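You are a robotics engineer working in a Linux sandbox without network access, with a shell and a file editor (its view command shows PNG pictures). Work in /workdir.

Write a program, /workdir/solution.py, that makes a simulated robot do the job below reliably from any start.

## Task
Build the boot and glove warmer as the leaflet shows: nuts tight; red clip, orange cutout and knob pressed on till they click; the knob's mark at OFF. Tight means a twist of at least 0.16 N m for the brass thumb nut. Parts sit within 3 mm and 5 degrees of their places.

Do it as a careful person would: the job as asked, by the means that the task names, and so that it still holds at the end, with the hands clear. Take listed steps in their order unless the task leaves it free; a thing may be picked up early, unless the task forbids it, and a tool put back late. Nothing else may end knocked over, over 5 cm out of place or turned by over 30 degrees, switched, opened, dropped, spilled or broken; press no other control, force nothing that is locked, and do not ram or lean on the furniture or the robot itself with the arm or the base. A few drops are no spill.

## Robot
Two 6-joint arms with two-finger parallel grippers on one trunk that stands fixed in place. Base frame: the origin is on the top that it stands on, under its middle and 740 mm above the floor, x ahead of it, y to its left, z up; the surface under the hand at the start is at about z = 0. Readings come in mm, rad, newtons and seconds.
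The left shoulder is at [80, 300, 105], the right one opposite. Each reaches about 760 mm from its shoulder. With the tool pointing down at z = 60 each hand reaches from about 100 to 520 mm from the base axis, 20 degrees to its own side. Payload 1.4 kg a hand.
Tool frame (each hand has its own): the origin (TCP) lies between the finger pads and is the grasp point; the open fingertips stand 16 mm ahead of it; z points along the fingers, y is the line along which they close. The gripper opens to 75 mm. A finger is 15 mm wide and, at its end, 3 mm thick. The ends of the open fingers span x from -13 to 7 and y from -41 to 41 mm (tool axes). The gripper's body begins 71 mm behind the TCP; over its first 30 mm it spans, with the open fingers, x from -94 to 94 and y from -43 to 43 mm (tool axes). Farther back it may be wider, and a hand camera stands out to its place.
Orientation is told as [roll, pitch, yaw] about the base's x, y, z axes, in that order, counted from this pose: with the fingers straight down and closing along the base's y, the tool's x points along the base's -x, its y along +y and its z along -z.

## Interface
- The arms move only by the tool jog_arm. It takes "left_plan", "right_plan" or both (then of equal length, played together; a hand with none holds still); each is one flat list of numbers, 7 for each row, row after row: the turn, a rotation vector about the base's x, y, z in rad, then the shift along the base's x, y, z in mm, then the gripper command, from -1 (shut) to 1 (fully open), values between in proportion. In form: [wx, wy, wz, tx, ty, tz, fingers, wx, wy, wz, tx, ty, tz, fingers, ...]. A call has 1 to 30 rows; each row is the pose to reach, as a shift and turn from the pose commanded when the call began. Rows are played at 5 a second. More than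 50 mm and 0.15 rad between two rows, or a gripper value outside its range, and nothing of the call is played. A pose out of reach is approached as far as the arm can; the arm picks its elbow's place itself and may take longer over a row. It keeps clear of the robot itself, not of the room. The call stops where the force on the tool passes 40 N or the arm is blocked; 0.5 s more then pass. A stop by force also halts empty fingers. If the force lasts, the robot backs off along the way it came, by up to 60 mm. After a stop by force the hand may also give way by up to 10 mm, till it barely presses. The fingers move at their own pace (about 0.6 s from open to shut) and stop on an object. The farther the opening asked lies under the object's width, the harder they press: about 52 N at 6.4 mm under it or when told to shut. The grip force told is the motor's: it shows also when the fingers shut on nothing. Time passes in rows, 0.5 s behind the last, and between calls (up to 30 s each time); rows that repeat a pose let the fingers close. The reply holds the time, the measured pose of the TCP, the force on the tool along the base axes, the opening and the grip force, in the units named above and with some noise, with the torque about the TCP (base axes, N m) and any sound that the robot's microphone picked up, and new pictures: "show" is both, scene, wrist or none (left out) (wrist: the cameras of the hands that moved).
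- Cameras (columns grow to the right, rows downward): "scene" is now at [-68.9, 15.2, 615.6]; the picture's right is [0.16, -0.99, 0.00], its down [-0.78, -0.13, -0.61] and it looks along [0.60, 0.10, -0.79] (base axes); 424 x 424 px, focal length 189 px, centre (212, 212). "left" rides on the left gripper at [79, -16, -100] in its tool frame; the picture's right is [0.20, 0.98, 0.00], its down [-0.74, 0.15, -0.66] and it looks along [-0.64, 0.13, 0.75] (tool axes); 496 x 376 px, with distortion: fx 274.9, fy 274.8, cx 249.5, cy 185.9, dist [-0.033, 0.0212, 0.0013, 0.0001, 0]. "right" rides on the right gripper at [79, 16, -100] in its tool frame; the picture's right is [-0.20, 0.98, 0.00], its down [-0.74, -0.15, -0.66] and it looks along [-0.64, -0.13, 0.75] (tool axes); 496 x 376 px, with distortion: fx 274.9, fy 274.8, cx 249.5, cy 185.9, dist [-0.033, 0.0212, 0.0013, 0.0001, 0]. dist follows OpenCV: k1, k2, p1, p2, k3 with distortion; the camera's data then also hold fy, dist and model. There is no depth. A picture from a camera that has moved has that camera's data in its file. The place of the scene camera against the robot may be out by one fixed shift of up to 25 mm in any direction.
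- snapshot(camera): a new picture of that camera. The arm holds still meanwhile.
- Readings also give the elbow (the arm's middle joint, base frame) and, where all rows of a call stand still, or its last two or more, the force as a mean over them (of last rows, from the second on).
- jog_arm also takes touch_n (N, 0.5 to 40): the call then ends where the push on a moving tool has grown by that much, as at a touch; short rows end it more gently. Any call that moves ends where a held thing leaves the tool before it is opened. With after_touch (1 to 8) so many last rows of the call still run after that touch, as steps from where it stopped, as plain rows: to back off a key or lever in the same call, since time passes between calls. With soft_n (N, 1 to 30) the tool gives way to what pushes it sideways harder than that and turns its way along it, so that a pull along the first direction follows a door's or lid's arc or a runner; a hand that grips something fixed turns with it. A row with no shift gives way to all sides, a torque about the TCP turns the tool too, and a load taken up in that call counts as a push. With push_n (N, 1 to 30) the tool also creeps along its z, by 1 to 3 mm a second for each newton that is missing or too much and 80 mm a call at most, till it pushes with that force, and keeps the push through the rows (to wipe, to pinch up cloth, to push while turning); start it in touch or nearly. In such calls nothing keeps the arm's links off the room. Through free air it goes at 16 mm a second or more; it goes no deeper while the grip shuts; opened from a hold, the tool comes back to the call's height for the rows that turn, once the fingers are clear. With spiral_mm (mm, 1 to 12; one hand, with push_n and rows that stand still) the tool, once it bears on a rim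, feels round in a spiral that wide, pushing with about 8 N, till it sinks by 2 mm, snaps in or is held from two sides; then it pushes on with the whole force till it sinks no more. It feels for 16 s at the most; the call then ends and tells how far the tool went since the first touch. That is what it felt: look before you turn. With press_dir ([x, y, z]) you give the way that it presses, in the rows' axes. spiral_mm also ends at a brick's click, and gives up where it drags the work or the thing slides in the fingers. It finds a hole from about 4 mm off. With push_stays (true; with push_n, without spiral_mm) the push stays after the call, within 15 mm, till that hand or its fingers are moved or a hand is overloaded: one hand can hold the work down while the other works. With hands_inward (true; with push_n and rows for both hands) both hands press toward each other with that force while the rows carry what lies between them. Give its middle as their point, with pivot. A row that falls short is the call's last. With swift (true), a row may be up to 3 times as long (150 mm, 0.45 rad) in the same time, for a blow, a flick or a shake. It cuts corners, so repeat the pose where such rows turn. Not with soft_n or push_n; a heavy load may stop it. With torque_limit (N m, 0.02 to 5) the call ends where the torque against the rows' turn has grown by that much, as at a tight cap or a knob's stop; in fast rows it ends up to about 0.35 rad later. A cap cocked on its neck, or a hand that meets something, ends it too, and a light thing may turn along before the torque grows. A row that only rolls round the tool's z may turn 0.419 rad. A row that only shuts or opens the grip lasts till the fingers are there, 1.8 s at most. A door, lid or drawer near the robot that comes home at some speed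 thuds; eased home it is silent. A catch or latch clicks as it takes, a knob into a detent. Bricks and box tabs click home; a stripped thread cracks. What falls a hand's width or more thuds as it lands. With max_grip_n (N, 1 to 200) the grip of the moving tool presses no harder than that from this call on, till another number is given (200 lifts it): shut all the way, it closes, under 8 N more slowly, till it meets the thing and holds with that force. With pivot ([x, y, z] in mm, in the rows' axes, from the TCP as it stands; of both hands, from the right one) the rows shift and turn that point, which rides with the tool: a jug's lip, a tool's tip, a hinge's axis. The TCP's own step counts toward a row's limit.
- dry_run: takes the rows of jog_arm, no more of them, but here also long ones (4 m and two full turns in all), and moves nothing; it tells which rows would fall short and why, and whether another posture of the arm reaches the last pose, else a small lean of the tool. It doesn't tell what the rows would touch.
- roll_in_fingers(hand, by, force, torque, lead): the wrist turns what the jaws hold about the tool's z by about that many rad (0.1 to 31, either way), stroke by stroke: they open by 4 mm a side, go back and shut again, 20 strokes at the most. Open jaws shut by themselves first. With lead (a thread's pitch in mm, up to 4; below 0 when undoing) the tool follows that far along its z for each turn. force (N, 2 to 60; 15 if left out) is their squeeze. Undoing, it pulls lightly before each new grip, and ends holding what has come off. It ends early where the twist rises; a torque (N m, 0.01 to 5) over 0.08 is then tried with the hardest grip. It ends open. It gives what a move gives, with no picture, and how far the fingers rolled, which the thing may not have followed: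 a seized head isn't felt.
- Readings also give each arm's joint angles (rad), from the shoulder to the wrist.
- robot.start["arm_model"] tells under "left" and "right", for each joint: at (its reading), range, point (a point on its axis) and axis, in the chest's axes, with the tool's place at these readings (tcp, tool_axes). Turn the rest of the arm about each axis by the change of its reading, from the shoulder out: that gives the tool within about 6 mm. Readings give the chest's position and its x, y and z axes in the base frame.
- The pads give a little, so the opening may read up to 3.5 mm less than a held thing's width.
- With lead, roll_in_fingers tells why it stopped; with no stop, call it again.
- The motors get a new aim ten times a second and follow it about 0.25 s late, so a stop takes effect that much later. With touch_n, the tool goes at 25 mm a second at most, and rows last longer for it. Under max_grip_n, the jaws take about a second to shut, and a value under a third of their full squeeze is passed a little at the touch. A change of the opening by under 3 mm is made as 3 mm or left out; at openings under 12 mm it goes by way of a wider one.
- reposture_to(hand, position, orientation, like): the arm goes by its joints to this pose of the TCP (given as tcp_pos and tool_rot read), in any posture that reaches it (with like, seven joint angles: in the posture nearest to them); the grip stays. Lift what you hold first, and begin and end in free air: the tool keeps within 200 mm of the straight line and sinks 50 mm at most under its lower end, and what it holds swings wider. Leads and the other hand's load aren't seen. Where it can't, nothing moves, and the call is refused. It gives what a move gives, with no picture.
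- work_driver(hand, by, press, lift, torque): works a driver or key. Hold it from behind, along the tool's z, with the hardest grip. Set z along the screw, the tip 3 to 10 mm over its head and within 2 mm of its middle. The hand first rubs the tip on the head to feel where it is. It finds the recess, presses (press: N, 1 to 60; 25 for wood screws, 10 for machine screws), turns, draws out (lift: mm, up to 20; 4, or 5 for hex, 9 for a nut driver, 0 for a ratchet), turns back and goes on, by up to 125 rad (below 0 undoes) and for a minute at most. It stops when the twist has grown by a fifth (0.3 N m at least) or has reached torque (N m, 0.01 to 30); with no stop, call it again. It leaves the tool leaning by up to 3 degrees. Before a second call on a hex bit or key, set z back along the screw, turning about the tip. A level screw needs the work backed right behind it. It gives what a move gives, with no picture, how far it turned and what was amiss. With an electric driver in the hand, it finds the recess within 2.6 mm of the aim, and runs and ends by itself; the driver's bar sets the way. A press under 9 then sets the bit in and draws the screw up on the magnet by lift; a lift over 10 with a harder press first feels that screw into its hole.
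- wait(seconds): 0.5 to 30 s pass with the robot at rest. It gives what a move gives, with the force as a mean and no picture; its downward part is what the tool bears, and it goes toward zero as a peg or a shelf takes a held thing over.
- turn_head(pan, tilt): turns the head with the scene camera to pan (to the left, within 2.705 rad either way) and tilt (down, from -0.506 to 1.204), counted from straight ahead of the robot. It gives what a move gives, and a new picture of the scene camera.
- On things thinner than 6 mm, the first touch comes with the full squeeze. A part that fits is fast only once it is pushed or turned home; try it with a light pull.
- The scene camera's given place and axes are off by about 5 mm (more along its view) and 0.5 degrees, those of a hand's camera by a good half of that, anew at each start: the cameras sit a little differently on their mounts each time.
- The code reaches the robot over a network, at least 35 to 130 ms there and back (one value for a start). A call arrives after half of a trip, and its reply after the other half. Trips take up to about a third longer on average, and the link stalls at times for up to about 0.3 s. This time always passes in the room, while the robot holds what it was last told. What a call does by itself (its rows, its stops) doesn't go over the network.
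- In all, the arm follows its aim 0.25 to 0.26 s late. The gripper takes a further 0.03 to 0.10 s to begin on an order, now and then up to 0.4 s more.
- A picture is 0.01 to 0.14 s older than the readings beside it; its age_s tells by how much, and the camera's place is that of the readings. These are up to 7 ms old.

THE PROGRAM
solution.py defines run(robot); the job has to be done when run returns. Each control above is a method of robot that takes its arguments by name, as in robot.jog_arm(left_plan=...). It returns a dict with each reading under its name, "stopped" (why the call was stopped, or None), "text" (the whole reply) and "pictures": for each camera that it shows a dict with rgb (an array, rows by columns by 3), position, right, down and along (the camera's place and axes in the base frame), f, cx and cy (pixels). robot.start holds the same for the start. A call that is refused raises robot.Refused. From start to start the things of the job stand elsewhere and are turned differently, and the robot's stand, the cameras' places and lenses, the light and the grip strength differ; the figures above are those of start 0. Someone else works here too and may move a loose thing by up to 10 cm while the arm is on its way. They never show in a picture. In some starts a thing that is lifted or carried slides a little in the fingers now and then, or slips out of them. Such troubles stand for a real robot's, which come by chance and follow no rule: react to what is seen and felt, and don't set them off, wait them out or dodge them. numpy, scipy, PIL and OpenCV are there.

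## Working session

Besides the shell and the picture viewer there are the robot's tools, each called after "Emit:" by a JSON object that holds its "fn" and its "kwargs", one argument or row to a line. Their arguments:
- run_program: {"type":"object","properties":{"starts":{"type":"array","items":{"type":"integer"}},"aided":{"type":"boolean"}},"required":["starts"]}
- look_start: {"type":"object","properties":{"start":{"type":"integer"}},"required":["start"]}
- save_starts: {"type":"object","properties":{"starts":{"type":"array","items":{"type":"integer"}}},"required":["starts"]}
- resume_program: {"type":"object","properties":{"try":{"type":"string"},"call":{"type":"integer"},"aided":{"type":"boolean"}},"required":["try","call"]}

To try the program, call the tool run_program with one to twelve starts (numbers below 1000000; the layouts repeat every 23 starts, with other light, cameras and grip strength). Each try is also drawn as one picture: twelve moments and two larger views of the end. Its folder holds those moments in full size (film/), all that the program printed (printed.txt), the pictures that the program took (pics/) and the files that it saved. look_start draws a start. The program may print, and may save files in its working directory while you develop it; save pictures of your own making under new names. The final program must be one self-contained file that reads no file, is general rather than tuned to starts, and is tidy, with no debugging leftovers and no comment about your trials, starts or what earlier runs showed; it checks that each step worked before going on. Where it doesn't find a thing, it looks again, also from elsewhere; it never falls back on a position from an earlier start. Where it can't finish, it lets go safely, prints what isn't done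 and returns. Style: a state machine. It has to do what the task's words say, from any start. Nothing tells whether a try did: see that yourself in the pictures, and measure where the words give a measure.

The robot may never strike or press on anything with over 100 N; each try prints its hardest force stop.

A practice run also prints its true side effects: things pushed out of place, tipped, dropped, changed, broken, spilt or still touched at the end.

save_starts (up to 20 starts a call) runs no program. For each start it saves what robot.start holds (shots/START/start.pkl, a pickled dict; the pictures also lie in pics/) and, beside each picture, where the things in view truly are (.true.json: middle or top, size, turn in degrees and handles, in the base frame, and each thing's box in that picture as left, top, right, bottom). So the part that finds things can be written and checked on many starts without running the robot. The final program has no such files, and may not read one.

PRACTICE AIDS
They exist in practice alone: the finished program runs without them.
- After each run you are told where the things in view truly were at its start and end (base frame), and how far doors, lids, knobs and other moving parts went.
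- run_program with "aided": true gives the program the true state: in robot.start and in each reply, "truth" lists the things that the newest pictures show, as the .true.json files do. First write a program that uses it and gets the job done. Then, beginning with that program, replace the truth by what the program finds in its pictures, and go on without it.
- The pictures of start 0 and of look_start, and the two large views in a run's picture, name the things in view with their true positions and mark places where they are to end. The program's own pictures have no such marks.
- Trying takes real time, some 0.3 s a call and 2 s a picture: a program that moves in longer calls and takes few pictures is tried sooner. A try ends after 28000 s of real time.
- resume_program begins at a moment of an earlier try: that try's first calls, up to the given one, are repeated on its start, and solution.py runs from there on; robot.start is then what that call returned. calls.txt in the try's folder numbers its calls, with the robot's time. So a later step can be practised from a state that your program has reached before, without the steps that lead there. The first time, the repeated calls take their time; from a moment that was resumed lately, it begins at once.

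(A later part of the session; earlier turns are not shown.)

```bash
cd /workdir && cat harness.py solution.py vw.py fake.py f1.py p1.py
```

```text
"""Development only: records the calls and the views of a try, and checkpoints."""
import pickle,time,os,re,sys,glob,traceback,numpy as np,cv2
import core
from core import *
np.set_printoptions(precision=1,suppress=True,linewidth=190)
cv2.setNumThreads(1)
class Tap:
    def __init__(s,robot): s._r=robot;s.fresh=None;s.start=robot.start;s.Refused=robot.Refused;s.n=0;s.truth={};s.note(robot.start);s.clock=0;s.last=None
    def note(s,r):
        for t in r.get('truth') or []:
            old=s.truth.setdefault(t['name'],[])
            old[:]=[o for o in old if np.linalg.norm(np.subtract(o['centre'],t['centre']))>12]+[t]
        if r.get('truth'): s.fresh=r['truth']
    def __getattr__(s,n):
        def f(**k):
            r=getattr(s._r,n)(**k);s.note(r);s.n+=1;s.clock=r.get('clock',s.clock);s.last=r;return r
        return f
def slim(v): return dict(rgb=v.rgb,f=v.focal[0],fy=v.focal[1],cx=v.centre[0],cy=v.centre[1],dist=v.lens,camera=v.camera,hand=v.hand,q=v.q,drift=v.drift,tool=v.tool,opening=v.opening,support=v.sighting.support,count=v.sighting.count)
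NAMED={**{'K'+k.name:k for k in KIT},**{f'S{i}':s for i,s in enumerate(STEPS)}}
IDS={id(v):k for k,v in NAMED.items()}
class Pk(pickle.Pickler):
    def persistent_id(s,o): return 'robot' if isinstance(o,Tap) else IDS.get(id(o))
def save(o,f):
    with open(f,'wb') as h: Pk(h).dump(o)
def restore(f,robot=None):
    with open(f,'rb') as h:
        u=pickle.Unpickler(h);u.persistent_load=lambda k: robot if k=='robot' else NAMED[k];return u.load()
def deg(g): return np.r_[np.degrees(g[:3]),g[3:]]
def sounds(t): return re.findall(r'[^\n]*(?:sound|hear|click|thud)[^\n]*',t)
def tilt(T): return np.degrees(np.arccos(np.clip(-T[2,2],-1,1)))
Plan.__repr__=lambda p:f'{p.part.kind.name} {p.arm.hand} c{p.cost:.1f} w{p.width:.0f} t{tilt(p.source.T@p.grasp):.0f}>{tilt(p.target.T@p.grasp):.0f} {at(p.source.T).round()}>{at(p.target.T).round()} hold{at(inv(p.grasp)).round()}'
def remarks(r): return [l for l in r['text'].splitlines() if not re.match('left_|right_|clock|chest|head |truth',l)]
core.deg,core.sounds,core.remarks=deg,sounds,remarks
TAP=[None]
def dbg(*a): print(f'{TAP[0].clock:5.0f}',*a)
def keep(view,rig):
    t=TAP[0];d=slim(view);d['parts']=[(p.kind.name,p.T) for p in rig.bench.parts];arm=[a for a in rig.arms if a.hand==view.hand][0]
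    d['held']=arm.part and (rig.bench.parts.index(arm.part),arm.hold);d['truth']=getattr(t,'fresh',None);d['leaflet']=rig.bench.leaflet
    d['rgb']=cv2.imencode('.png',d['rgb'])[1];os.makedirs('views',exist_ok=True);pickle.dump(d,open(f'views/{t.n}.pkl','wb'))
    if rig.bench.surveyed: dbg(f'  [view {t.n}]')
def trace(arm,rows,options):
    with open('trace.pkl','ab') as h: pickle.dump((TAP[0].n,sys._getframe(2).f_code.co_name,arm.hand,arm.aim,rows,arm.q,arm.bias,arm.part and arm.part.kind.name,arm.force),h)
def start_no(): return int(re.search(r'start(\d+)',os.getcwd()).group(1))
def session(robot,resume=None,skip=False):
    """Gives (job,state). resume: checkpoint file; skip: take the survey's result from an earlier try."""
    sys.stdout=open('log.txt','w',buffering=1)
    robot=TAP[0]=Tap(robot);core.dbg,core.keep,core.trace=dbg,keep,trace
    if resume:
        job,name,robot.n=restore(resume,robot);return job,getattr(job,name)
    job=Job(robot)
    f=f'/workdir/ck/{start_no()}.pkl'
    if skip and os.path.exists(f):
        old=restore(f,robot)[0];job.begin();c=job.rig.cal;o=old.rig.cal
        c.values,c.covariance,c.sightings,c.prior=o.values,o.covariance,o.sightings,o.prior
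        job.bench.parts,job.bench.leaflet,job.bench.surveyed=old.bench.parts,old.bench.leaflet,True
        return job,job.choose
    return job,job.begin
def drive(job,state,until=lambda job:False):
    robot=TAP[0];t=time.time()
    try:
        while state:
            name=state.__name__
            if name in('choose','deliver'):
                save((job,name,robot.n),f'ck{robot.n}.pkl');dbg('==',name,'call',robot.n)
                if name=='choose' and until(job): break
            if hasattr(job,'advance'): state=job.advance(state)
            else: state=state()
            if name=='identify': os.makedirs('/workdir/ck',exist_ok=True);save((job,'choose',robot.n),f'/workdir/ck/{start_no()}.pkl')
    except Exception: traceback.print_exc(file=sys.stdout)
    dbg('end; cpu',round(time.process_time()),'real',round(time.time()-t))
def fitted(job): return sum(p.step is not None for p in job.bench.parts)
import sys,os
os.environ['OPENBLAS_NUM_THREADS']='1'
sys.path.insert(0,'/workdir')
from harness import *
np.set_printoptions(precision=2)
def strokes(job,part,n,sense=-1,grip=15,push=3):
    rig=job.rig;seat=part.step.seat
    arm=min(rig.arms,key=lambda a:norm(a.root-at(seat)))
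    for a in rig.arms:
        if a is not arm: job.park(a)
    g=pose(10*Z-DOWN@(0,0,11),DOWN)
    th=rad(np.arange(-180,181,2.));z=7.
    def tool(t,z): return shifted(seat,z*Z)@pose(rot=about(Z,t))@g
    ok=th[leeway(arm.joints(tool(th,z)))>.1];lo,hi=ok.min(),ok.max();dbg('range',lo,hi)
    if sense>0: lo,hi=hi,lo
    rig.grip(arm,44);rig.travel(arm,arm.joints(backed(tool(hi,z),28)))
    def see():
        v=rig.look(arm,False);f=refine([v],NUT,shifted(seat,z*Z),job.bench.standing([part]),1,(1,1,3))
        tr=[(t['centre'],t['yaw'],t['tilt']) for t in TAP[0].fresh if 'nut' in t['name'] or 'case' in t['name'] or 'deck' in t['name']]
        dbg('see',round(f.support,2),deg(gap(seat,f.T)),tr);return at(f.T)[2]-at(seat)[2]
    z=see();rig.glide(arm,tool(hi,z))
    for k in range(n):
        arm.asked=0;rig.jog(arm,arm.aim[None],max_grip_n=grip)
        dbg('closed',arm.opening,TAP[0].last[arm.hand+'_gripper_force'],deg(gap(tool(hi,z),arm.tool)),arm.force)
        start=inv(seat)@arm.tool_at(arm.q)
        m=int(abs(hi-lo)/.12)+1;t=np.linspace(0,lo-hi,m+1)[1:]
        q=arm.joints(shifted(seat@pose(rot=about(Z,t))@start,np.outer(t*1.25/2/np.pi,Z)))
        ex=arm.giving(q,-push*Z,at(seat))
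        try:
            for c in np.array_split(np.arange(m),2):
                rig.follow(arm,q[c],ex[np.r_[c,c[-1]]],torque_limit=.2)
                dbg(' turned',deg(gap(arm.tool_at(q[c[-1]]),arm.tool)),arm.force,arm.moment,remarks(TAP[0].last))
        except Stop: dbg(arm.force,arm.moment);rig.resync(arm);rig.grip(arm,44);see();break
        rig.grip(arm,44)
        q=arm.joints(tool(np.linspace(lo,hi,16)[1:],z))
        rig.follow(arm,q,swift=True);dbg(' back',deg(gap(tool(hi,z),arm.tool)))
        z=see()
    rig.glide(arm,backed(arm.tool,30))
def run(robot):
    job,state=session(robot,'/workdir/runs/013_start0/ck262.pkl')
    try:
        job.deliver()
        strokes(job,job.plan.part,12)
    except Exception: traceback.print_exc(file=sys.stdout)
"""dev: crops of logged views with overlays.  vw.py run n1 n2 ... [h=half] [raw=1]"""
import os;os.environ['OPENBLAS_NUM_THREADS']='1'
from data import *
from mont import mont
import sys
K={k.name:k for k in KIT}
def getview(run,n):
    d=pickle.load(open(glob.glob(f'/workdir/runs/{run}/views/{n}.pkl')[0],'rb'));d['rgb']=cv2.imdecode(d['rgb'],1);v=unslim(d);v.d=d
    v.parts=[(K[k],T) for k,T in d['parts']];v.held=None
    if d['held']: i,h=d['held'];v.parts[i]=v.held=(v.parts[i][0],v.tool@h)
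    return v
def overlay(v,items,sc):
    im=cv2.resize(v.rgb[...,::-1].copy(),None,fx=sc,fy=sc,interpolation=cv2.INTER_CUBIC)
    for i,(solid,T) in enumerate(items):
        if not v.framed(v.project(carry(T,solid.corners)),-200).any(): continue
        px=v.edge_samples(solid,T,items[:i]+items[i+1:])[1]
        for x,y in (px+.5)*sc-.5: cv2.circle(im,(int(round(x)),int(round(y))),1 if sc>2 else 0,(0,255,0) if solid is not CASE else (255,0,255),-1)
    return im
def crop(v,items,p,half,size):
    sc=size/2/half;im=overlay(v,items,sc);h=size//2
    c=np.clip(((v.project(np.array(p,float))+.5)*sc),0,v.size*sc).astype(int)+h
    im=cv2.copyMakeBorder(im,h,h,h,h,0);return im[c[1]-h:c[1]+h,c[0]-h:c[0]+h][::-1,::-1].copy()
if __name__=='__main__':
    o=dict(h=50,raw=1,cols=4,size=330,ahead=None);out=[]
    for a in sys.argv[1:]:
        if '=' in a: k,x=a.split('=');o[k]=float(x)
        elif '_' in a: run=a
        else:
            v=getview(run,a)
            items=[(k.solid,T) for k,T in v.parts]+[(CASE,HERE),(BOARD,HERE)]
            p=v.held[0].middle_of(v.held[1]) if v.held and o['ahead'] is None else carry(v.tool,[[0,0,o['ahead'] or 45]])[0]
            for it in ([[]] if o['raw']>0 else [])+([items] if o['raw']<2 else []):
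                im=crop(v,it,p,o['h'],int(o['size']));cv2.putText(im,f'{run[4:]} {a}',(3,14),0,.5,(0,255,255),1);out.append(im)
    mont(out,'v/m.png',int(o['cols']),1,False)
"""A kinematic stand-in for the robot, to catch plain errors offline."""
import pickle,numpy as np,sys
from core import *
class Fake:
    class Refused(Exception): pass
    def __init__(s,n):
        s.start=pickle.load(open(f'/workdir/shots/{n}/start.pkl','rb'));s.T={h:pose(s.start[h+'_tcp_pos'],Rotation.from_euler('xyz',s.start[h+'_tool_rot']).as_matrix()@DOWN) for h in HANDS};s.w={h:75. for h in HANDS};s.clock=0
    def reply(s):
        r=dict(stopped=None,text='',clock=s.clock)
        for h in HANDS: r.update({h+'_tcp_pos':at(s.T[h]),h+'_tool_rot':Rotation.from_matrix(axes(s.T[h])@DOWN).as_euler('xyz'),h+'_gripper_width':s.w[h],h+'_force':[0,0,0]})
        return r
    def jog_arm(s,**k):
        for h in HANDS:
            if h+'_plan' in k:
                P=np.reshape(k[h+'_plan'],(-1,7));assert len(P)<=30;T=np.concatenate([s.T[h][None],nudged(s.T[h],P[:,:6])]);g=gap(T[:-1],T[1:])
                assert norm(g[:,:3]).max()<.15 and norm(g[:,3:]).max()<50,g
                s.T[h]=T[-1];s.w[h]=(P[-1,6]+1)*37.5;s.clock+=len(P)*.2+.6
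        return s.reply()
    def reposture_to(s,hand,position,orientation): return s.reply()
    def snapshot(s,camera): p=dict(s.start['pictures'][camera]);p['rgb']=p['rgb']*0;return dict(pictures={camera:p})
if __name__=='__main__':
    import os,solution;os.chdir('/tmp');f=Fake(int(sys.argv[1]));solution.run(f);print(f.clock)
import sys;sys.path.insert(0,'/workdir')
from p1 import *
import harness as H
f=Fake(0);job,state=H.session(f);sys.stdout=sys.__stdout__
job.begin();b=bench_of(int(sys.argv[1]));job.rig.cal.values=b.cal.values;job.bench.parts=b.parts;job.bench.surveyed=True
g=Rig.grip
def grip(s,arm,o):
    g(s,arm,o)
    if o==0: arm.opening=job.plan.width-1
Rig.grip=grip
H.drive(job,job.choose,lambda j:H.fitted(j)>=1)
import os;os.environ['OPENBLAS_NUM_THREADS']='1'
from data import *
from fake import Fake
import time,sys
K={k.name:k for k in KIT}
def bench_of(s):
    V,cal,t,o=load(s)
    rig=Rig(Fake(0));rig.cal=cal;rig.bench=b=Bench(cal,rig.arms);b.surveyed=True;b.leaflet=find_leaflet(V)
    for a in rig.arms:a.cal=cal
    b.parts=[Part(K[k],T) for k,T in pickle.load(open(f'/tmp/found{s}.pkl','rb'))]
    return b
def tilt(T): return np.degrees(np.arccos(-T[2,2]))
def go(s,verbose):
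    b=bench_of(s);t0=time.time();n=0;out=[]
    for step in STEPS:
        line=[]
        for _ in range(5):
            t=time.time()
            plans=[(Planner(b,p).plan(Spot(step.seat,step)),p) for p in (b.parts if not line else [part]) if p.kind is step.kind and not p.step]
            plans=[x for x in plans if x[0]]
            if not plans: line.append('NONE');part=[p for p in b.parts if p.kind is step.kind and not p.step][0];break
            plan,part=min(plans,key=lambda x:x[0].cost);n+=1
            line.append(f'{plan.arm.hand[0]} c{plan.cost:.1f} w{plan.width:.0f} t{tilt(plan.source.T@plan.grasp):.0f}>{tilt(plan.target.T@plan.grasp):.0f}'+(f' @{at(plan.target.T)[:2].round()}{"" if abs(plan.target.T[2,2])>.9 else "L"}' if not plan.target.step else '')+(f' {time.time()-t:.1f}s' if verbose else ''))
            part.T=plan.target.T
            if plan.target.step: break
        part.T=step.seat;part.step=step
        if verbose: print(step.kind.name,' | '.join(line),flush=True)
        elif 'NONE' in line or len(line)>2 or float(line[0].split()[1][1:])>11: out.append(step.kind.name+': '+' | '.join(line))
    print(s,n,'transfers',f'{time.time()-t0:.0f}s',*['\n    '+o for o in out],flush=True)
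if __name__=='__main__':
    for s in sys.argv[1:]: go(int(s),len(sys.argv)<=3)
```

View /workdir/start0/pics/000_scene.png

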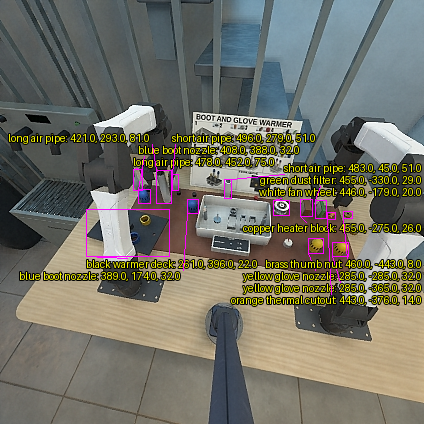

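```bash
cd /workdir && ls runs; cat runs/013_start0/log.txt | cut -c1-170 | head -230
```

```text
002_start1
004_start0
005_start5
006_start0
007_start0
008_start0
009_start0
009_start2
010_start1
010_start10
010_start11
010_start12
010_start13
010_start3
010_start4
010_start5
010_start6
010_start7
010_start8
010_start9
011_start14
011_start15
011_start16
011_start17
011_start18
011_start19
011_start20
011_start21
011_start22
012_start0
012_start1
012_start17
012_start5
013_start0
013_start1
013_start14
013_start17
013_start4
013_start5
014_start0
   10 == choose call 6
   10 orange cutout right c15.6 w16 t6>0 [  86. -371.   14.]>[-132. -488.    8.] hold[20. -0. 13.]
   25   [view 9]
   25   pre 0.73 108 [ 0.7  0.9 -0.4  0.7 -0.8  0.3]
   27   glide miss [-0.   0.5 -0.2 -0.3 -1.5 -2.2] [-0.2 11.4 -9.7  7.2 -2.2 -1.1]
   28   glide miss [-0.1  0.2 -0.2  0.1 -1.7 -1.6] [-1.1  7.1 -5.7  1.6 -2.  -0.2]
   29   closed 15.0 16 [ 0.1  0.1  0.   0.9 -0.3  0.1]
   31   [view 14]
   31   hold 0.65 84 [ 0.   0.8 -0.2 -0.9 -0.2 -0.6] sight 0.98 31 [-0. -0.  0.  0.  0. -0.]
   31 == deliver call 14
   35   [view 16]
   35   hold 0.67 82 [-0.   0.5 -0.  -1.1 -0.  -0.3] sight 0.93 18 [-0.  0.  0.  0.  0. -0.]
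   37   down [-0.2 -0.1  0.1  0.7 -0.3 -1.1]
   40   [view 21]
   40   left 0.7 108 [ 0.  -0.  -0.6 -1.4  0.1 -0.3]
   40 == choose call 21
   40 orange cutout right c9.6 w16 t38>53 [-133. -487.    8.]>[-145. -495.    0.] hold[19. -0. 29.]
   45   [view 23]
   45   pre 0.86 103 [-0.7  1.2  0.2  1.7  0.9 -0.3]
   47   glide miss [-0.1  0.1  0.5  1.7 -0.6  0.2] [ 6.7  1.9 -6.3  1.4 -3.  -1.7]
   48   glide miss [-0.3 -0.   0.3  1.4 -0.4 -0.1] [ 3.8  0.  -1.9 -3.8  0.5  0.1]
   49   closed 15.0 16 [ 0.   0.   0.3  0.9  0.6 -0.2]
   50   [view 28]
   50   hold 0.82 82 [-0.2 -0.3  0.3  0.5  0.1  0.1] sight 0.84 34 [ 0. -0.  0.  0.  0. -0.]
   50 == deliver call 28
   57   [view 31]
   57   hold 0.8 82 [ 0.   0.2  0.   0.4 -0.1  0.1] sight 0.79 91 [ 0.  -0.1  0.  -0.  -0.  -0. ]
   59   down [ 0.3  0.6 -0.  -1.2  1.  -0.8]
   62   [view 36]
   62   left 0.82 104 [-0.   0.  -0.   4.1 -0.8  0.1]
   62 == choose call 36
   62 orange cutout right c4.2 w16 t15>15 [-141. -496.    0.]>[54.  5. 12.] hold[ 5. -0. 38.]
   66   [view 38]
   66   pre 0.2 93 [-0.2  1.   0.  -1.3  0.7 -0.1]
   68   glide miss [-0.6  0.1  0.2  1.  -0.2  1.6] [ 5.5 -6.2 -1.2  0.4 -7.4 -1.5]
   68   glide miss [-0.3 -0.2 -0.   1.  -0.9  1.8] [-1.4 -3.6 -4.3  1.6 -0.2 -0.6]
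   70   closed 15.0 16 [-0.  -0.   0.   0.  -0.1  0.2]
   72   [view 43]
   72   hold 0.92 63 [ 0.1 -1.  -0.  -0.6 -0.2  0.1] sight 0.99 23 [ 0.  0.  0. -0.  0. -0.]
   72 == deliver call 43
   78   [view 46]
   78   hold 0.71 61 [ 0.4 -1.3 -0.1 -0.9 -0.3  0.1] sight 0.75 479 [ 0.  -0.1 -0.  -0.6 -0.3  0.2]
   83   [view 49]
   83   hold 0.78 62 [ 0.2 -1.3 -0.1 -0.7 -0.2  0.1] sight 0.72 461 [ 0.1 -0.1  0.1 -0.1 -0.3 -0.2]
   83   hover [-0.   0.3  0.  -0.9 -1.  11.9] [0. 0. 0.]
   86   seek [-0.2  0.   0.1  1.  -0.6  5. ] [-0.1  0.1  0. ]
   88   lower [-0.1 -0.2  0.3  1.6 -0.4 -0.4] [-0.7 -1.2  2. ] []
   90   push 4 [-0.2 -0.1 -0.1  1.6 -0.3 -0.8] [3.9 3.3 6. ] []
   92   push 8 [-0.3  0.1  0.4  1.3 -0.6 -1.6] [3.1 2.6 9.2] []
   94   push 12 [-0.3  0.1  0.3  0.9 -0.9 -2.5] [ 2.4  2.1 13.3] []
   95   push 16 [-0.7 -0.2  0.2  1.7 -2.1 -3.9] [-2.1  0.2 14.4] ['heard: snap']
   97   eased [-0.4 -0.6  0.1  2.8 -1.1 -1.2] [0.8 0.6 0.4]
  101   [view 60]
  101   left 0.83 51 [-0.7 -0.1  0.  -0.1  0.1  1.2]
  101 == choose call 60
  101 fan wheel right c4.0 w56 t15>15 [ 101. -184.    6.]>[ 0. 62. 22.] hold[ 4. -0. 26.]
  106   [view 63]
  106   pre 0.74 290 [ 0.3 -0.6 -0.  -0.1  0.2  0.1]
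  107   glide miss [ 0.4 -0.  -0.1  0.8  0.1 -1.5] [-1.   1.7  3.  -7.6  5.5 -1.3]
  109   closed 53.5 56 [ 0.  -0.2 -0.   0.3  0.1 -0.4]
  110   [view 67]
  110   hold 0.65 261 [-0.6  0.4  0.2  0.2  0.  -0. ] sight 0.88 101 [-0.  -0.  -0.  -0.   0.  -0.1]
  110 == deliver call 67
  114   [view 69]
  114   hold 0.61 263 [-0.4  0.4  0.1  0.5  0.1 -0.4] sight 0.79 367 [-0.  -0.1 -0.2 -0.2  0.2 -0.1]
  119   [view 72]
  119   hold 0.58 260 [-0.6  0.1  0.2  0.1  0.1  0.1] sight 0.77 395 [-0.2 -0.2 -0.  -0.5  0.8 -0.4]
  119   hover [ 0.1  0.1  0.1  0.1  1.3 34.7] [0. 0. 0.]
  122   seek [-0.6  0.4  0.3 -1.3 -0.7 28.1] [4.8 5.7 3.6]
  124   lower [-0.7  0.4  0.3 -0.7 -0.2 15.8] [-0.6 -0.5 -1.2] []
  126   lower [-0.3  0.2  0.5 -0.5 -0.5  1.6] [-1.1 -0.8  0.7] []
  128   lower [ 0.  -0.   0.5 -0.6 -0.5 -0.2] [-1.1 -0.4  0.3] []
  130   push 4 [-0.1  0.2  0.5 -0.7 -0.2 -0.4] [-1.9  0.   2.6] []
  131   push 8 [-0.2  0.2  0.4 -0.7 -0.5 -1. ] [-0.6 -1.   6.1] []
  133   eased [ 0.3  0.   0.6 -0.4  0.1  0.3] [ 1.   0.8 -0.3]
  136   [view 83]
  136   left 0.62 281 [ 0.6 -0.5  0.   0.3  0.  -0.3]
  136 == choose call 83
  136 heater right c3.7 w24 t8>8 [ 110. -280.    6.]>[ 0.  5. 12.] hold[ 3. -0. 40.]
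  141   [view 86]
  141   pre 0.89 129 [-0.3 -0.3  0.   0.1 -0.3 -0. ]
  143   glide miss [-0.   0.4 -0.4 -0.5 -1.2 -2.3] [-1.   5.5  0.   1.   0.5 -3.5]
  144   glide miss [-0.1  0.1 -0.4  0.6 -1.4 -2.1] [-0.9  5.3 -0.9 -2.8 -1.9 -3.5]
  145   closed 23.4 24 [-0.  -0.1 -0.  -0.1 -0.4 -0.1]
  146   [view 91]
  146   hold 0.82 80 [ 0.1  0.   0.1 -0.4  0.   0. ] sight 0.98 37 [-0. -0.  0.  0.  0. -0.]
  146 == deliver call 91
  150   [view 93]
  150   hold 0.87 80 [ 0.  -0.2  0.1 -0.8  0.1  0.4] sight 0.78 709 [-0.   0.1 -0.1  0.1 -0.2 -0.3]
  155   [view 96]
  155   hold 0.86 80 [-0.1 -0.1  0.2 -0.8  0.1  0.4] sight 0.75 642 [-0.  -0.  -0.1  0.7 -0.6 -0.6]
  155   hover [-0.   0.1 -0.2 -0.7 -0.6 17.7] [0. 0. 0.]
  158   seek [-0.5  0.1  0.2  1.  -0.6  8.9] [ 0.6 -0.2 -1. ]
  160   lower [-0.1  0.2  0.4  0.6 -0.5 -1.5] [-1.9 -2.8  0.2] []
  162   push 4 [-0.1  0.1  0.2  0.6 -0.4 -1.3] [0.7 0.2 2.4] []
  164   push 8 [-0.3  0.2  0.3  0.5 -0.5 -2.2] [-2.2 -1.7  5.4] []
  165   eased [-0.1  0.1  0.1  0.2  0.1 -1.1] [-0.7 -1.8 -0.1]
  168   [view 105]
  168   left 0.87 102 [ 0.  -0.9  0.2  0.8  0.2 -1. ]
  168 == choose call 105
  168 red clip right c5.1 w16 t15>15 [145. -84.   6.]>[ 0. 62. 50.] hold[ 1. -0. 22.]
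  173   [view 108]
  173   pre 0.74 61 [ 0.6 -1.8  0.  -0.6 -0.5 -0.3]
  175   glide miss [-0.   0.4 -0.3  0.1 -0.9 -4.1] [-0.4  7.2  1.9 -3.2  1.  -2.8]
  176   glide miss [-0.1  0.4  0.   0.2 -1.  -4.1] [-1.2  7.5  1.4 -3.   2.6  2.7]
  177   closed 14.7 16 [-0.1  0.1  0.1  0.   0.1 -0.1]
  178   [view 113]
  178   hold 0.71 31 [-0.3 -0.8  0.1 -1.   0.5 -0. ] sight 0.92 108 [-0. -0. -0.  0.  0. -0.]
  178 == deliver call 113
  182   [view 115]
  182   hold 0.69 30 [-0.2 -1.4  0.  -1.5  0.2  0.3] sight 0.76 680 [ 0.  -0.  -0.  -0.1 -0.   0. ]
  186   [view 118]
  186   hold 0.76 31 [-0.5 -0.8  0.1 -1.   0.5  0.1] sight 0.77 648 [-0.1  0.1 -0.  -0.3  0.2 -0.2]
  186   hover [ 0.1  0.8  0.1 -0.9  0.1  7.5] [0. 0. 0.]
  190   seek [-0.4  0.3  0.1  0.5 -1.2  1. ] [-2.2 -3.6 -0.8]
  191   lower [-0.   0.   0.2  0.5 -0.3  0.8] [1.2 2.3 2.4] []
  193   push 4 [-0.3  0.3  0.3  0.4 -0.3  0.6] [1.5 2.  6.4] []
  195   push 8 [-0.4  0.2  0.3  0.5 -0.7 -0.3] [1.  1.8 7.6] []
  197   push 12 [-0.4  0.3  0.3  0.3 -0.6 -1.2] [ 0.2  1.1 11.8] []
  199   push 16 [-0.6  0.4  0.3 -0.5 -1.  -2.2] [-1.2  0.  13.9] ['heard: snap']
  200   eased [-0.2  0.1  0.1  0.  -0.1 -0.7] [-4.7 -5.2 -2.7]
  203   [view 129]
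  203   left 0.67 61 [-0.6 -1.3 -0.   0.3 -0.  -0.7]
  203 == choose call 129
  203 dust filter right c3.5 w12 t8>8 [ 110. -335.    7.]>[  0. -36.  12.] hold[ 3. -0. 40.]
  209   [view 132]
  209   pre 0.84 123 [-0.4 -0.4 -1.1 -0.2 -0.4  0.1]
  211   glide miss [-0.1  0.4 -0.  -0.8 -0.8 -3.8] [ 1.   5.3  6.7 -5.8 -2.7  1.2]
  212   glide miss [ 0.   0.4 -0.  -1.  -0.6 -3.5] [ 0.6  4.3  6.7 -4.7 -0.7  1.5]
  213   closed 11.2 12 [-0.   0.   0.3 -0.1 -0.2 -0.2]
  214   [view 137]
  214   hold 0.79 70 [ 0.8 -0.2  0.7 -0.5 -0.4 -0.6] sight 0.98 42 [ 0.  0. -0. -0. -0.  0.]
  214 == deliver call 137
  219   [view 139]
  219   hold 0.78 70 [ 0.6 -0.4  0.7 -1.1 -0.3  0.1] sight 0.77 589 [ 0.1  0.1  0.  -0.1 -0.2  0.4]
  224   [view 142]
  224   hold 0.79 70 [ 0.8  0.1  0.4 -0.2 -0.3 -0.5] sight 0.8 538 [-0.1  0.1  0.   0.2 -0.2  0.1]
  224   hover [-0.3  0.3  0.3  0.3  0.9 21. ] [0. 0. 0.]
  227   seek [-0.3  0.5  0.3 -1.2 -0.7 14.9] [-2.6 -2.9 -0.6]
  227   [view 144]
  227   hold 0.76 70 [ 0.7 -0.   0.4  0.1 -0.2 -0.2] sight 0.76 532 [0.1 0.  0.1 0.1 0.1 0.3]
  227   touching [-0.1  0.2  0.3 -1.3 -0.1 15.8]
  230   hover [-0.   0.1  0.1  0.7  0.2 20.9] [0. 0. 0.]
  233   seek [-0.2  0.2  0.3  0.1 -0.5 10.8] [1.1 1.7 1.5]
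  235   lower [-0.1  0.2  0.3 -0.4 -0.2  2.5] [1.4 1.7 1.2] []
  237   lower [ 0.   0.1  0.3 -0.1 -0.4  1.6] [2.  1.8 2.8] []
  239   push 4 [-0.1  0.1  0.2  0.  -0.6  1.4] [-1.1 -0.9  1.4] []
  241   push 8 [-0.1 -0.1  0.2 -0.1 -1.   0.6] [0.3 0.9 7.6] []
  242   eased [ 0.1 -0.1  0.2  0.2 -0.4  1.7] [-1.  -2.1 -0.8]
  245   [view 155]
  245   left 0.85 77 [-0.6  0.3  0.6 -1.3 -0.   0.9]
  245 == choose call 155
  245 charcoal filter right c4.0 w56 t15>15 [ 175. -437.   -0.]>[  0. -72.  12.] hold[ 7. -0. 39.]
  251   [view 158]
  251   pre 0.99 107 [-0.4 -0.7 -0.2  1.1 -0.4 -0. ]
  253   glide miss [ 0.4  0.   0.   0.8  0.9 -3.1] [-0.5  5.9  0.5 -4.4  5.5 -1.5]
  254   glide miss [ 0.4  0.4  0.1 -0.5  1.4 -2.2] [ 2.4  6.9 -5.   6.8  3.  -0.3]
  255   closed 54.9 56 [ 0.2 -0.   0.   0.5  0.5 -0.6]
  257   [view 163]
  257   hold 0.98 88 [-0.3 -0.4  0.2 -0.1  0.  -0.3] sight 0.99 11 [-0. -0.  0.  0.  0. -0.]
  257 == deliver call 163
  262   [view 165]
  262   hold 0.82 82 [-0.3 -0.8  0.1 -0.5 -0.2  0.1] sight 0.74 781 [-0.1 -0.2  0.   0.2 -0.3  0.3]
  267   [view 168]
  267   hold 0.82 81 [-0.1 -1.2  0.2 -0.5  0.  -0.3] sight 0.76 542 [-0.2 -0.1 -0.1 -0.1 -0.4 -0. ]
  267   hover [ 0.2  0.1 -0.2 -1.1 -0.9 20.5] [0. 0. 0.]
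  270   seek [-0.   0.4  0.1  0.2  0.7 11.2] [ 3.9  1.8 -0.1]
  272   lower [0.2 0.1 0.2 0.2 0.  0.2] [-2.9  0.  -1.1] []
  274   push 4 [ 0.2  0.1  0.4  0.4 -0.  -0.3] [0.4 0.3 2.2] []
  276   push 8 [ 0.1  0.1  0.4  0.1 -0.2 -1. ] [-1.4 -0.2  5.5] []
  277   eased [ 0.2 -0.   0.3  0.5  0.2 -0.1] [-3.3 -1.3 -1. ]
  281   [view 177]
  281   left 0.75 71 [ 0.8  0.1  0.7 -0.5  1.  -0.8]
  281 == choose call 177
  281 deck left c3.3 w14 t8>8 [-84. 392.   6.]>[ 0.  0. 66.] hold[ 1. -0. 27.]
  290   [view 181]
  290   pre 0.84 388 [ 0.5 -0.  -0.   0.4  0.3  1.2]
  292   glide miss [ 0.  -0.6  0.3  2.1 -0.1  1.8] [-4.1 -4.7 -3.7  0.8 -5.1  7.9]
  293   glide miss [ 0.1 -0.3 -0.2  1.2  0.3  1. ] [-0.2 -2.4 -2.1 -1.2 -2.8 -4.7]
  294   closed 15.7 14 [ 0.  -0.4 -0.   1.5  0.4  0.4]
  295   [view 186]
  295   hold 0.75 327 [ 0.   0.1  0.3  0.3  0.2 -1.1] sight 0.97 8 [ 0. -0. -0.  0.  0.  0.]
  295 == deliver call 186
  304   [view 189]
  304   hold 0.7 325 [-0.1 -0.   0.4  0.3  0.2 -1. ] sight 0.87 123 [0.  0.  0.  0.  0.1 0. ]
  308   [view 192]
  308   hold 0.67 325 [-0.1 -0.2  0.3  0.3  0.3 -1.1] sight 0.82 165 [-0.  0.  0.  0.  0. -0.]
  308   hover [ 0.5  0.7  0.1 -0.7  0.4 18. ] [0. 0. 0.]
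  312   seek [ 0.8  1.   0.2 -0.8  0.6 10.5] [ 3.9 -2.8 -0.8]
  313   lower [-0.1  0.1  0.2 -0.3 -0.2  0.2] [ 2.9 -2.4  0.3] []
  315   push 4 [-0.1  0.2  0.2 -0.3 -0.6 -0.3] [ 2.6 -2.3  3.1] []
  317   eased [-0.   0.1  0.  -0.3 -0.7  0.6] [ 3.3 -2.4 -0.6]
  320   [view 200]
  320   left 0.77 371 [-0.2  0.1  0.1  0.  -0.   0.5]
  320 == choose call 200
  320 knob right c4.3 w28 t15>15 [ -60. -200.    6.]>[-110.    0.   37.] hold[ 1. -0. 21.]
  329   [view 204]
  329   pre 0.79 88 [-0.8 -1.2 -1.5  0.4 -0.3 -0.3]
  331   glide miss [-0.2  0.2  0.3 -0.5 -0.1 -0.7] [ 0.3  2.2 -0.1  0.6 -0.2  4. ]
  332   closed 26.6 28 [-0.   0.1 -0.1 -0.6 -0.4 -0.6]
  333   [view 208]
  333   hold 0.66 54 [ 0.2 -1.  -0.  -1.2 -0.2  0.7] sight 0.99 46 [-0.  0. -0. -0.  0.  0.]
  333 == deliver call 208
  338   [view 210]
  338   hold 0.6 53 [ 0.1  0.2 -0.1 -0.8 -0.3  0.4] sight 0.7 474 [-0.  -0.1  0.1 -1.  -0.2  0.6]
  343   [view 213]
  343   hold 0.61 54 [ 0.3 -0.6 -0.  -1.1 -0.2  0.5] sight 0.7 455 [-0.   0.   0.  -0.7 -0.1  0.2]
  343   hover [-0.7 -0.3 -0.2  0.7 -1.5 12.6] [0. 0. 0.]
  346   seek [-0.3  0.2  0.3 -0.3 -0.5  6. ] [1.9 2.6 1.3]
  348   lower [-0.1  0.   0.2 -0.2 -0.2  0.3] [0.6 1.5 1. ] []
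  350   push 4 [-0.2  0.1  0.4 -0.1 -0.1  0. ] [2.  3.  3.5] []
  351   push 8 [-0.4  0.1  0.4 -0.3 -0.8 -0.6] [-0.2 -1.   6.1] []
  353   push 12 [-0.4  0.1  0.2 -0.5 -0.6 -1.4] [ 1.7  2.6 11.6] []
  355   push 16 [-0.5  0.1  0.2 -0.6 -0.9 -2.3] [ 0.1  1.1 16.9] ['heard: snap']
  356   eased [-0.1 -0.1  0.3  0.1 -0.7 -1.2] [ 1.2  1.3 -0.7]
  360   [view 224]
  360   left 0.8 74 [-0.3 -0.5 -1.3 -0.7 -0.  -1.2]
  360 == choose call 224
  360 thumb nut right c4.9 w30 t22>23 [  35. -449.   -0.]>[  0. 108.  72.] hold[ 2. -0. 22.]
  365   [view 227]
  365   pre 0.77 93 [ 2.  -0.2 -0.  -0.8 -0.5  0.2]
  367   glide miss [ 0.6  0.4 -0.2  0.4  0.6 -2.5] [ 0.9 11.9 -7.3  5.7  4.7 -4.8]
  368   glide miss [ 0.1  0.1  0.  -0.5 -0.3 -2. ] [-0.1  3.4  3.4 -4.6  0.1  1.8]
  370   closed 28.0 30 [ 0.  -0.   0.   0.  -0.   0.1]
  371   [view 232]
  371   hold 0.68 65 [ 0.1 -0.2 -0.  -0.3 -0.4 -0.4] sight 0.99 32 [ 0.  0. -0.  0.  0. -0.]
  371 == deliver call 232
  378   [view 235]
  378   hold 0.65 68 [-0.1  0.4  0.  -0.1 -0.1 -0.5] sight 0.95 58 [ 0. -0. -0.  0. -0. -0.]
  382   [view 238]
```

```bash
cd /workdir && cat data.py d3.py all3.sh mont.py; ls runs/013_start0; ls /tmp/found*; cat runs/014_start0/log.txt | cut -c1-220 | tail -32
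```

```text
"""dev: survey datasets"""
import glob,pickle,numpy as np
import core
from core import *
np.set_printoptions(precision=2,suppress=True,linewidth=190)
NAMES={'white fan wheel':'FAN','copper heater block':'HEATER','green dust filter':'DUST_FILTER','black charcoal filter':'CHARCOAL_FILTER','black warmer deck':'DECK','long air pipe':'LONG_PIPE','short air pipe':'SHORT_PIPE','blue boot nozzle':'BLUE_NOZZLE','yellow glove nozzle':'YELLOW_NOZZLE','red fan clip':'CLIP','orange thermal cutout':'CUTOUT','brass thumb nut':'NUT','white timer knob':'KNOB'}
def unslim(d):
    v=View(d,d['camera'],d['hand'],d['q'],d['drift'],d['tool'],d['opening']);v.support=d['support'];v.count=d['count'];return v
def path(s): return sorted(glob.glob(f'/workdir/runs/*_start{s}/survey.pkl'))[-1]
def load(s):
    d=pickle.load(open(path(s),'rb'))
    views=[unslim(v) for v in d['views']]
    cal=Calibration(d['mounts'],np.eye(4));cal.values=d['cal']
    for v in views:
        if not(v.support>.5 and v.count>400): v.camera=cal.camera(v.hand,v.q,v.drift)
    t=d['truth']
    if 'brown parts board' in t: o=np.r_[t['brown parts board'][0]['centre'][:2],0]
    elif 'grey warmer case' in t: o=np.r_[np.add(t['grey warmer case'][0]['centre'][:2],[25,0]),0]
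    else: o=np.r_[np.round((d['cal'][-2:]-[45,5])/50)*50+[45,5],0]
    truth=[(getattr(core,NAMES[n]),np.array(e['centre'])-o,e) for n,es in t.items() if n in NAMES for e in es]
    return views,cal,truth,o
def draw(view,items,scale=1):
    im=cv2.resize(view.rgb[...,::-1].copy(),None,fx=scale,fy=scale,interpolation=cv2.INTER_CUBIC)
    for solid,T in items:
        px=view.edge_samples(solid,T)[1]
        for x,y in (px+.5)*scale-.5: cv2.circle(im,(int(round(x)),int(round(y))),0 if scale<2 else 1,(0,255,0),-1)
    return im
import os;os.environ['OPENBLAS_NUM_THREADS']='1'
from data import *
import time,sys,io,contextlib
cv2.setNumThreads(1)
def report(s,verbose):
    V,cal,t,o=load(s)
    t0=time.time()
    things=[(CASE,HERE),(BOARD,HERE),(PEGS,HERE),(LEAFLET,find_leaflet(V)),(TRUNK,cal.base())]
    S=[Scene(v,things) for v in V]
    with contextlib.redirect_stdout(sys.stdout if verbose else io.StringIO()):
        F=find_parts(S,KIT,TABLE,things,np.random.default_rng(0))
    dt=time.time()-t0;out=[];used=set();errs=[]
    for k,c,e in t:
        c_=[(norm(k.middle_of(T)-c),i) for i,(kk,T) in enumerate(F) if kk is k]
        if not c_ or min(c_)[0]>15: out.append(f'MISS {k.name} {c}');continue
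        d,i=min(c_);used.add(i);T=F[i][1];tilt=np.degrees(np.arccos(np.clip(T[2,2],-1,1)))
        dt_=abs(tilt-e['tilt']) if len(k.alike) not in(4,48) else min(abs(tilt-e['tilt']),abs(180-tilt-e['tilt']))
        dy=0
        if k is DECK or k is KNOB or (not k.round and e['tilt']<30):
            per=360 if k in(DECK,KNOB) else 180
            ax=axes(T)@X;dy=(np.degrees(heading(ax))-e['yaw']-90+per/2)%per-per/2
        errs.append(d)
        if d>2.5 or dt_>5 or abs(dy)>(20 if k is KNOB else 4): out.append(f'{k.name} d{d:.1f} tilt {tilt:.0f}/{e["tilt"]} dyaw {dy:.0f}')
    out+=[f'EXTRA {k.name} {k.middle_of(T).round()}' for i,(k,T) in enumerate(F) if i not in used]
    print(s,f'{dt:.0f}s med {np.median(errs):.1f}','; '.join(out),flush=True)
    pickle.dump([(k.name,T) for k,T in F],open(f'/tmp/found{s}.pkl','wb'))
for s in sys.argv[1:]: report(int(s),len(sys.argv)==2)
(python3 d3.py 0 1 2 3 4 5 6 7 8 9 10 > /tmp/a.txt 2>&1 &  python3 d3.py 11 12 13 14 15 16 17 18 19 20 21 22 > /tmp/b.txt 2>&1; wait); cat /tmp/a.txt /tmp/b.txt
import sys,cv2,numpy as np,glob
def mont(files,out,cols=2,scale=2,rot=True,crop=None):
    ims=[]
    for f in files:
        im=cv2.imread(f) if isinstance(f,str) else f
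        if crop: im=im[crop[1]:crop[3],crop[0]:crop[2]]
        if rot: im=im[::-1,::-1]
        im=cv2.resize(im,None,fx=scale,fy=scale,interpolation=cv2.INTER_CUBIC)
        if isinstance(f,str): cv2.putText(im,f.split('/')[-1][:-4],(3,14),0,.5,(0,255,255),1)
        ims.append(im)
    H=max(i.shape[0] for i in ims);W=max(i.shape[1] for i in ims)
    ims=[cv2.copyMakeBorder(i,0,H-i.shape[0],0,W-i.shape[1],0) for i in ims]
    while len(ims)%cols: ims.append(np.zeros_like(ims[0]))
    cv2.imwrite(out,np.vstack([np.hstack(ims[i:i+cols]) for i in range(0,len(ims),cols)]))
if __name__=='__main__':
    run,cols,scale=sys.argv[1],int(sys.argv[2]),float(sys.argv[3])
    fs=[glob.glob(f'{run}/pics/{int(n):03d}_*.png')[0] for n in sys.argv[4:]]
    mont(fs,'v/m.png',cols,scale)
calls.txt
ck105.pkl
ck113.pkl
ck129.pkl
ck137.pkl
ck14.pkl
ck155.pkl
ck163.pkl
ck177.pkl
ck186.pkl
ck200.pkl
ck208.pkl
ck21.pkl
ck224.pkl
ck232.pkl
ck254.pkl
ck262.pkl
ck28.pkl
ck283.pkl
ck292.pkl
ck36.pkl
ck43.pkl
ck6.pkl
ck60.pkl
ck67.pkl
ck83.pkl
ck91.pkl
film
film.png
log.txt
pics
printed.txt
solution.py
trace.pkl
views
/tmp/found0.pkl
/tmp/found1.pkl
/tmp/found10.pkl
/tmp/found11.pkl
/tmp/found12.pkl
/tmp/found13.pkl
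/tmp/found14.pkl
/tmp/found15.pkl
/tmp/found16.pkl
/tmp/found17.pkl
/tmp/found18.pkl
/tmp/found19.pkl
/tmp/found2.pkl
/tmp/found20.pkl
/tmp/found21.pkl
/tmp/found22.pkl
/tmp/found3.pkl
/tmp/found4.pkl
/tmp/found5.pkl
/tmp/found6.pkl
/tmp/found7.pkl
/tmp/found8.pkl
/tmp/found9.pkl
  586   [view 314]
  586 see 0.7 [ 0.22  0.28 -0.   -0.2  -0.52  2.87] [([344.0, 6.0, 82.0], -90.0, 0), ([345.0, -103.0, 84.0], -149.0, 0), ([345.0, 113.0, 87.0], -136.0, 0)]
  588 closed 28.7 9.3 [ 0.22 -0.18  0.13  1.37 -0.79  0.06] [1.2 2.3 0. ]
  595  turned [ 0.   -0.17  0.15  1.26  1.57 -0.51] [-3.3 -1.3  0.3] [-0.03 -0.13  0.05] ["right joints allow a turn about the tool's z of: [2.094, -2.094]"]
  599  turned [-0.53  0.22  0.55 -1.1   0.09 -1.  ] [ 2.3 -0.4  4.1] [ 0.03 -0.13  0.01] ["right joints allow a turn about the tool's z of: [0.0, -4.189]"]
  605  back [ 0.04 -0.03  0.14  1.57 -0.46 -0.86]
  605   [view 321]
  605 see 0.7 [ 0.6   0.15  0.    0.61 -0.37  1.4 ] [([344.0, 6.0, 82.0], -90.0, 0), ([345.0, -103.0, 83.0], -14.0, 0), ([345.0, 113.0, 87.0], -136.0, 0)]
  607 closed 28.7 13.8 [ 0.03 -0.22  0.15  1.42 -1.18  0.5 ] [2.6 3.1 0.9]
  612  turned [-0.23  0.16  0.21 -0.07  0.52 -0.67] [-6.5 -2.7  0.8] [-0.02 -0.18  0.07] ["right joints allow a turn about the tool's z of: [2.094, -2.094]"]
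  616  turned [-0.13  0.13  0.4  -0.81  0.98 -1.21] [3.6 2.6 3.9] [-0.09  0.14  0.02] ["right joints allow a turn about the tool's z of: [0.0, -4.189]"]
  622  back [ 0.25 -0.01  0.03  1.28  0.33 -0.79]
  622   [view 328]
  622 see 0.69 [ 0.3   0.53 -0.    0.02 -0.28  0.68] [([344.0, 6.0, 82.0], -90.0, 0), ([345.0, -103.0, 82.0], 121.0, 0), ([345.0, 113.0, 87.0], -136.0, 0)]
  624 closed 28.7 10.5 [ 0.21 -0.09  0.31  1.14 -0.62  0.73] [-0.2  0.5  0.2]
  631  turned [ 0.2  -0.31  0.44  0.63  1.42 -0.86] [-2.6 -2.3  0.8] [-0.06 -0.12  0.1 ] ["right joints allow a turn about the tool's z of: [2.094, -2.094]"]
  635  turned [-0.23  0.04  0.61 -0.72  0.14 -1.35] [3.6 1.9 2.7] [-0.12  0.15  0.05] ["right joints allow a turn about the tool's z of: [0.0, -4.189]"]
  640  back [ 0.11 -0.17  0.25  0.72  0.3  -0.18]
  640   [view 335]
  640 see 0.69 [ 0.47  0.46  0.    0.38 -0.4  -0.54] [([344.0, 6.0, 82.0], -90.0, 0), ([345.0, -103.0, 81.0], -103.0, 0), ([345.0, 113.0, 87.0], -136.0, 0)]
  642 closed 28.3 13.4 [ 0.15 -0.2   0.14  0.67 -0.37  0.66] [-0.3  0.4  0.4]
  649  turned [ 0.02 -0.22  0.55  0.53  0.84 -0.49] [-4.6 -1.8  0.4] [-0.05 -0.11  0.05] ["right joints allow a turn about the tool's z of: [2.094, -2.094]"]
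  653  turned [-0.23  0.05  0.5  -0.86  0.6  -1.01] [4.5 1.1 3.6] [-0.08  0.14  0.04] ["right joints allow a turn about the tool's z of: [0.0, -4.189]"]
  659  back [ 0.23 -0.05  0.2   0.36  0.46 -1.06]
  659   [view 342]
  659 see 0.71 [ 0.18  0.63 -0.    0.11 -0.27 -1.35] [([344.0, 6.0, 82.0], -90.0, 0), ([345.0, -103.0, 81.0], 31.0, 0), ([345.0, 113.0, 87.0], -136.0, 0)]
  661 closed 28.7 9.4 [ 0.18 -0.06  0.14 -0.05 -0.41  0.05] [2.2 2.8 1.3]
  668  turned [ 0.13 -0.28  0.15  1.8   1.86 -0.36] [ 1.6 -0.1  1.9] [-0.03 -0.07  0.05] ["right joints allow a turn about the tool's z of: [2.094, -2.094]"]
  672 STOP ["right joints allow a turn about the tool's z of: [0.524, -3.665]", 'stopped in row 14 (right hand): the torque grew by the amount asked; the commanded pose is now the measured one'] [ 0.47  0.26  1.69  1.24 
  672 [-1.2 -1.5 -0.6] [-0.05  0.02  0.03]
  673   [view 348]
  673 see 0.67 [-0.4  -0.34  0.   -0.75  0.32 -1.64] [([344.0, 6.0, 82.0], -90.0, 0), ([345.0, -103.0, 80.0], -153.0, 0), ([345.0, 113.0, 87.0], -136.0, 0)]
```

```bash
cd /workdir && cat runs/013_start0/printed.txt | head -30; tail -50 runs/013_start0/log.txt | cut -c1-200; python3 vw.py 013_start0 9 23 38 108 113 115 204 208 227 232 h=40 size=300 cols=4
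```

```text
  644   hold 0.81 80 [ 0.5  0.2 -0.1 -0.3 -0.3 -0.9] sight 0.35 260 [ 0.  0.  0.  0. -0. -0.]
  644   hover [-0.3  0.2 -0.3  0.6 -0.2 23.7] [0. 0. 0.]
  648   seek [ 0.   0.3  0.5 -0.3  0.4 19.4] [-0.5  0.4  1.9]
  648   [view 299]
  648   under 0.17 416 [ 0.4 -0.   0.1  0.2  0.4  0.1]
  648   hold 0.8 80 [ 0.3  0.3 -0.1  0.6 -0.2 -0.1] sight 0.33 282 [-0.  0. -0. -0.  0.  0.]
  648   touching [-0.2  0.   0.5 -0.3  0.2 19.5]
  651   hover [-0.3  0.3  0.  -0.2 -0.2 24.1] [0. 0. 0.]
  654   seek [ 0.1  0.3  0.4 -0.   0.2 19.9] [ 2.6 -3.2  6.4]
  654   [view 302]
  654   under 0.19 415 [ 0.3 -0.1 -0.2  0.7 -0.2  0.2]
  654   hold 0.79 80 [ 0.2  0.3 -0.   0.6 -0.2 -0.1] sight 0.3 322 [ 0. -0.  0.  0. -0. -0.]
  654   touching [ 0.3  0.3  0.8 -0.8  0.6 20. ]
  657   hover [-0.2  0.1  0.   0.  -0.4 24.3] [0. 0. 0.]
  660   seek [-0.2 -0.   0.4  0.4 -1.2 19.6] [ 2.1 -2.1  5. ]
  664   hover [-0.1  0.1 -0.   0.7 -0.5 23.5] [0.3 0.4 0. ]
  667   seek [ 0.3  0.2  0.   0.4  0.9 19.9] [ 0.5 -0.8  1.7]
  670   hover [ 0.3  0.1 -0.  -1.7 -0.6 23.6] [-0.6 -0.1  0. ]
  673   seek [-0.2  0.2  0.3 -2.7 -0.6 19.5] [ 1.2 -0.7  3.5]
  676   hover [-0.  -0.2 -0.1  0.3 -0.4 25. ] [ 0.7 -0.4  0. ]
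  679   seek [-0.1  0.2  0.3 -0.3 -1.3 19.9] [ 1.7 -0.5  2.6]
  682   hover [-0.2  0.  -0.   0.   0.8 24.3] [-0.2  0.9  0. ]
  685   seek [ 0.1  0.2  0.4 -0.4  0.7 19.9] [ 1.5 -0.8  4. ]
  688   hover [ 0.   0.1  0.  -0.5 -1.  24.6] [-0.5 -0.9  0. ]
  692   seek [-0.2  0.1  0.4 -1.3 -1.4 19.4] [-2.1  2.8 -1.8]
  695   hover [-0.1  0.1 -0.1  1.2  0.2 24.2] [1.  0.4 0. ]
  698   seek [-0.   0.2  0.4  1.7 -0.4 19.7] [ 2.9 -2.2  6.3]
  701   hover [ 0.1 -0.1 -0.1 -1.3  0.5 22.6] [-1.1  0.5  0. ]
  704   seek [ 0.1  0.3  0.1 -1.6 -0.1 20.1] [ 1.  -1.6  4.1]
  707   hover [ 0.3  0.1 -0.  -0.2  0.3 24.4] [ 0.5 -1.2  0. ]
  710   seek [-0.   0.   0.4  1.  -2.7 19.5] [ 2.6 -2.2  4. ]
  713   hover [-0.1  0.2  0.   0.5  1.2 22.8] [0.4 1.3 0. ]
  716   seek [ 0.2  0.2  0.4  0.4  1.6 19.6] [ 1.4 -0.9  3.4]
  720   hover [ 0.1 -0.1  0.  -1.4 -1.3 23.9] [-1.2 -0.7  0. ]
  723   seek [ 0.2  0.2  0.3 -2.4 -0.9 19.5] [-2.7  3.2 -0.8]
  726   hover [ 0.1  0.1 -0.   0.3  0.1 24. ] [ 1.5 -0.3  0. ]
  729   seek [-0.1 -0.1  0.3  0.7 -0.8 19.4] [0.4 0.7 1.3]
Traceback (most recent call last):
  File "/workdir/harness.py", line 66, in drive
    else: state=state()
                ~~~~~^^
  File "/workdir/core.py", line 1998, in deliver
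    self.hands.fit(self.plan)
    ~~~~~~~~~~~~~~^^^^^^^^^^^
  File "/workdir/core.py", line 1847, in fit
    seat = self.enter(plan)
  File "/workdir/core.py", line 1843, in enter
    raise Setback(f"the {plan.part.kind.name} didn't find its seat")
core.Setback: the short pipe didn't find its seat
  729 end; cpu 31 real 1276
```

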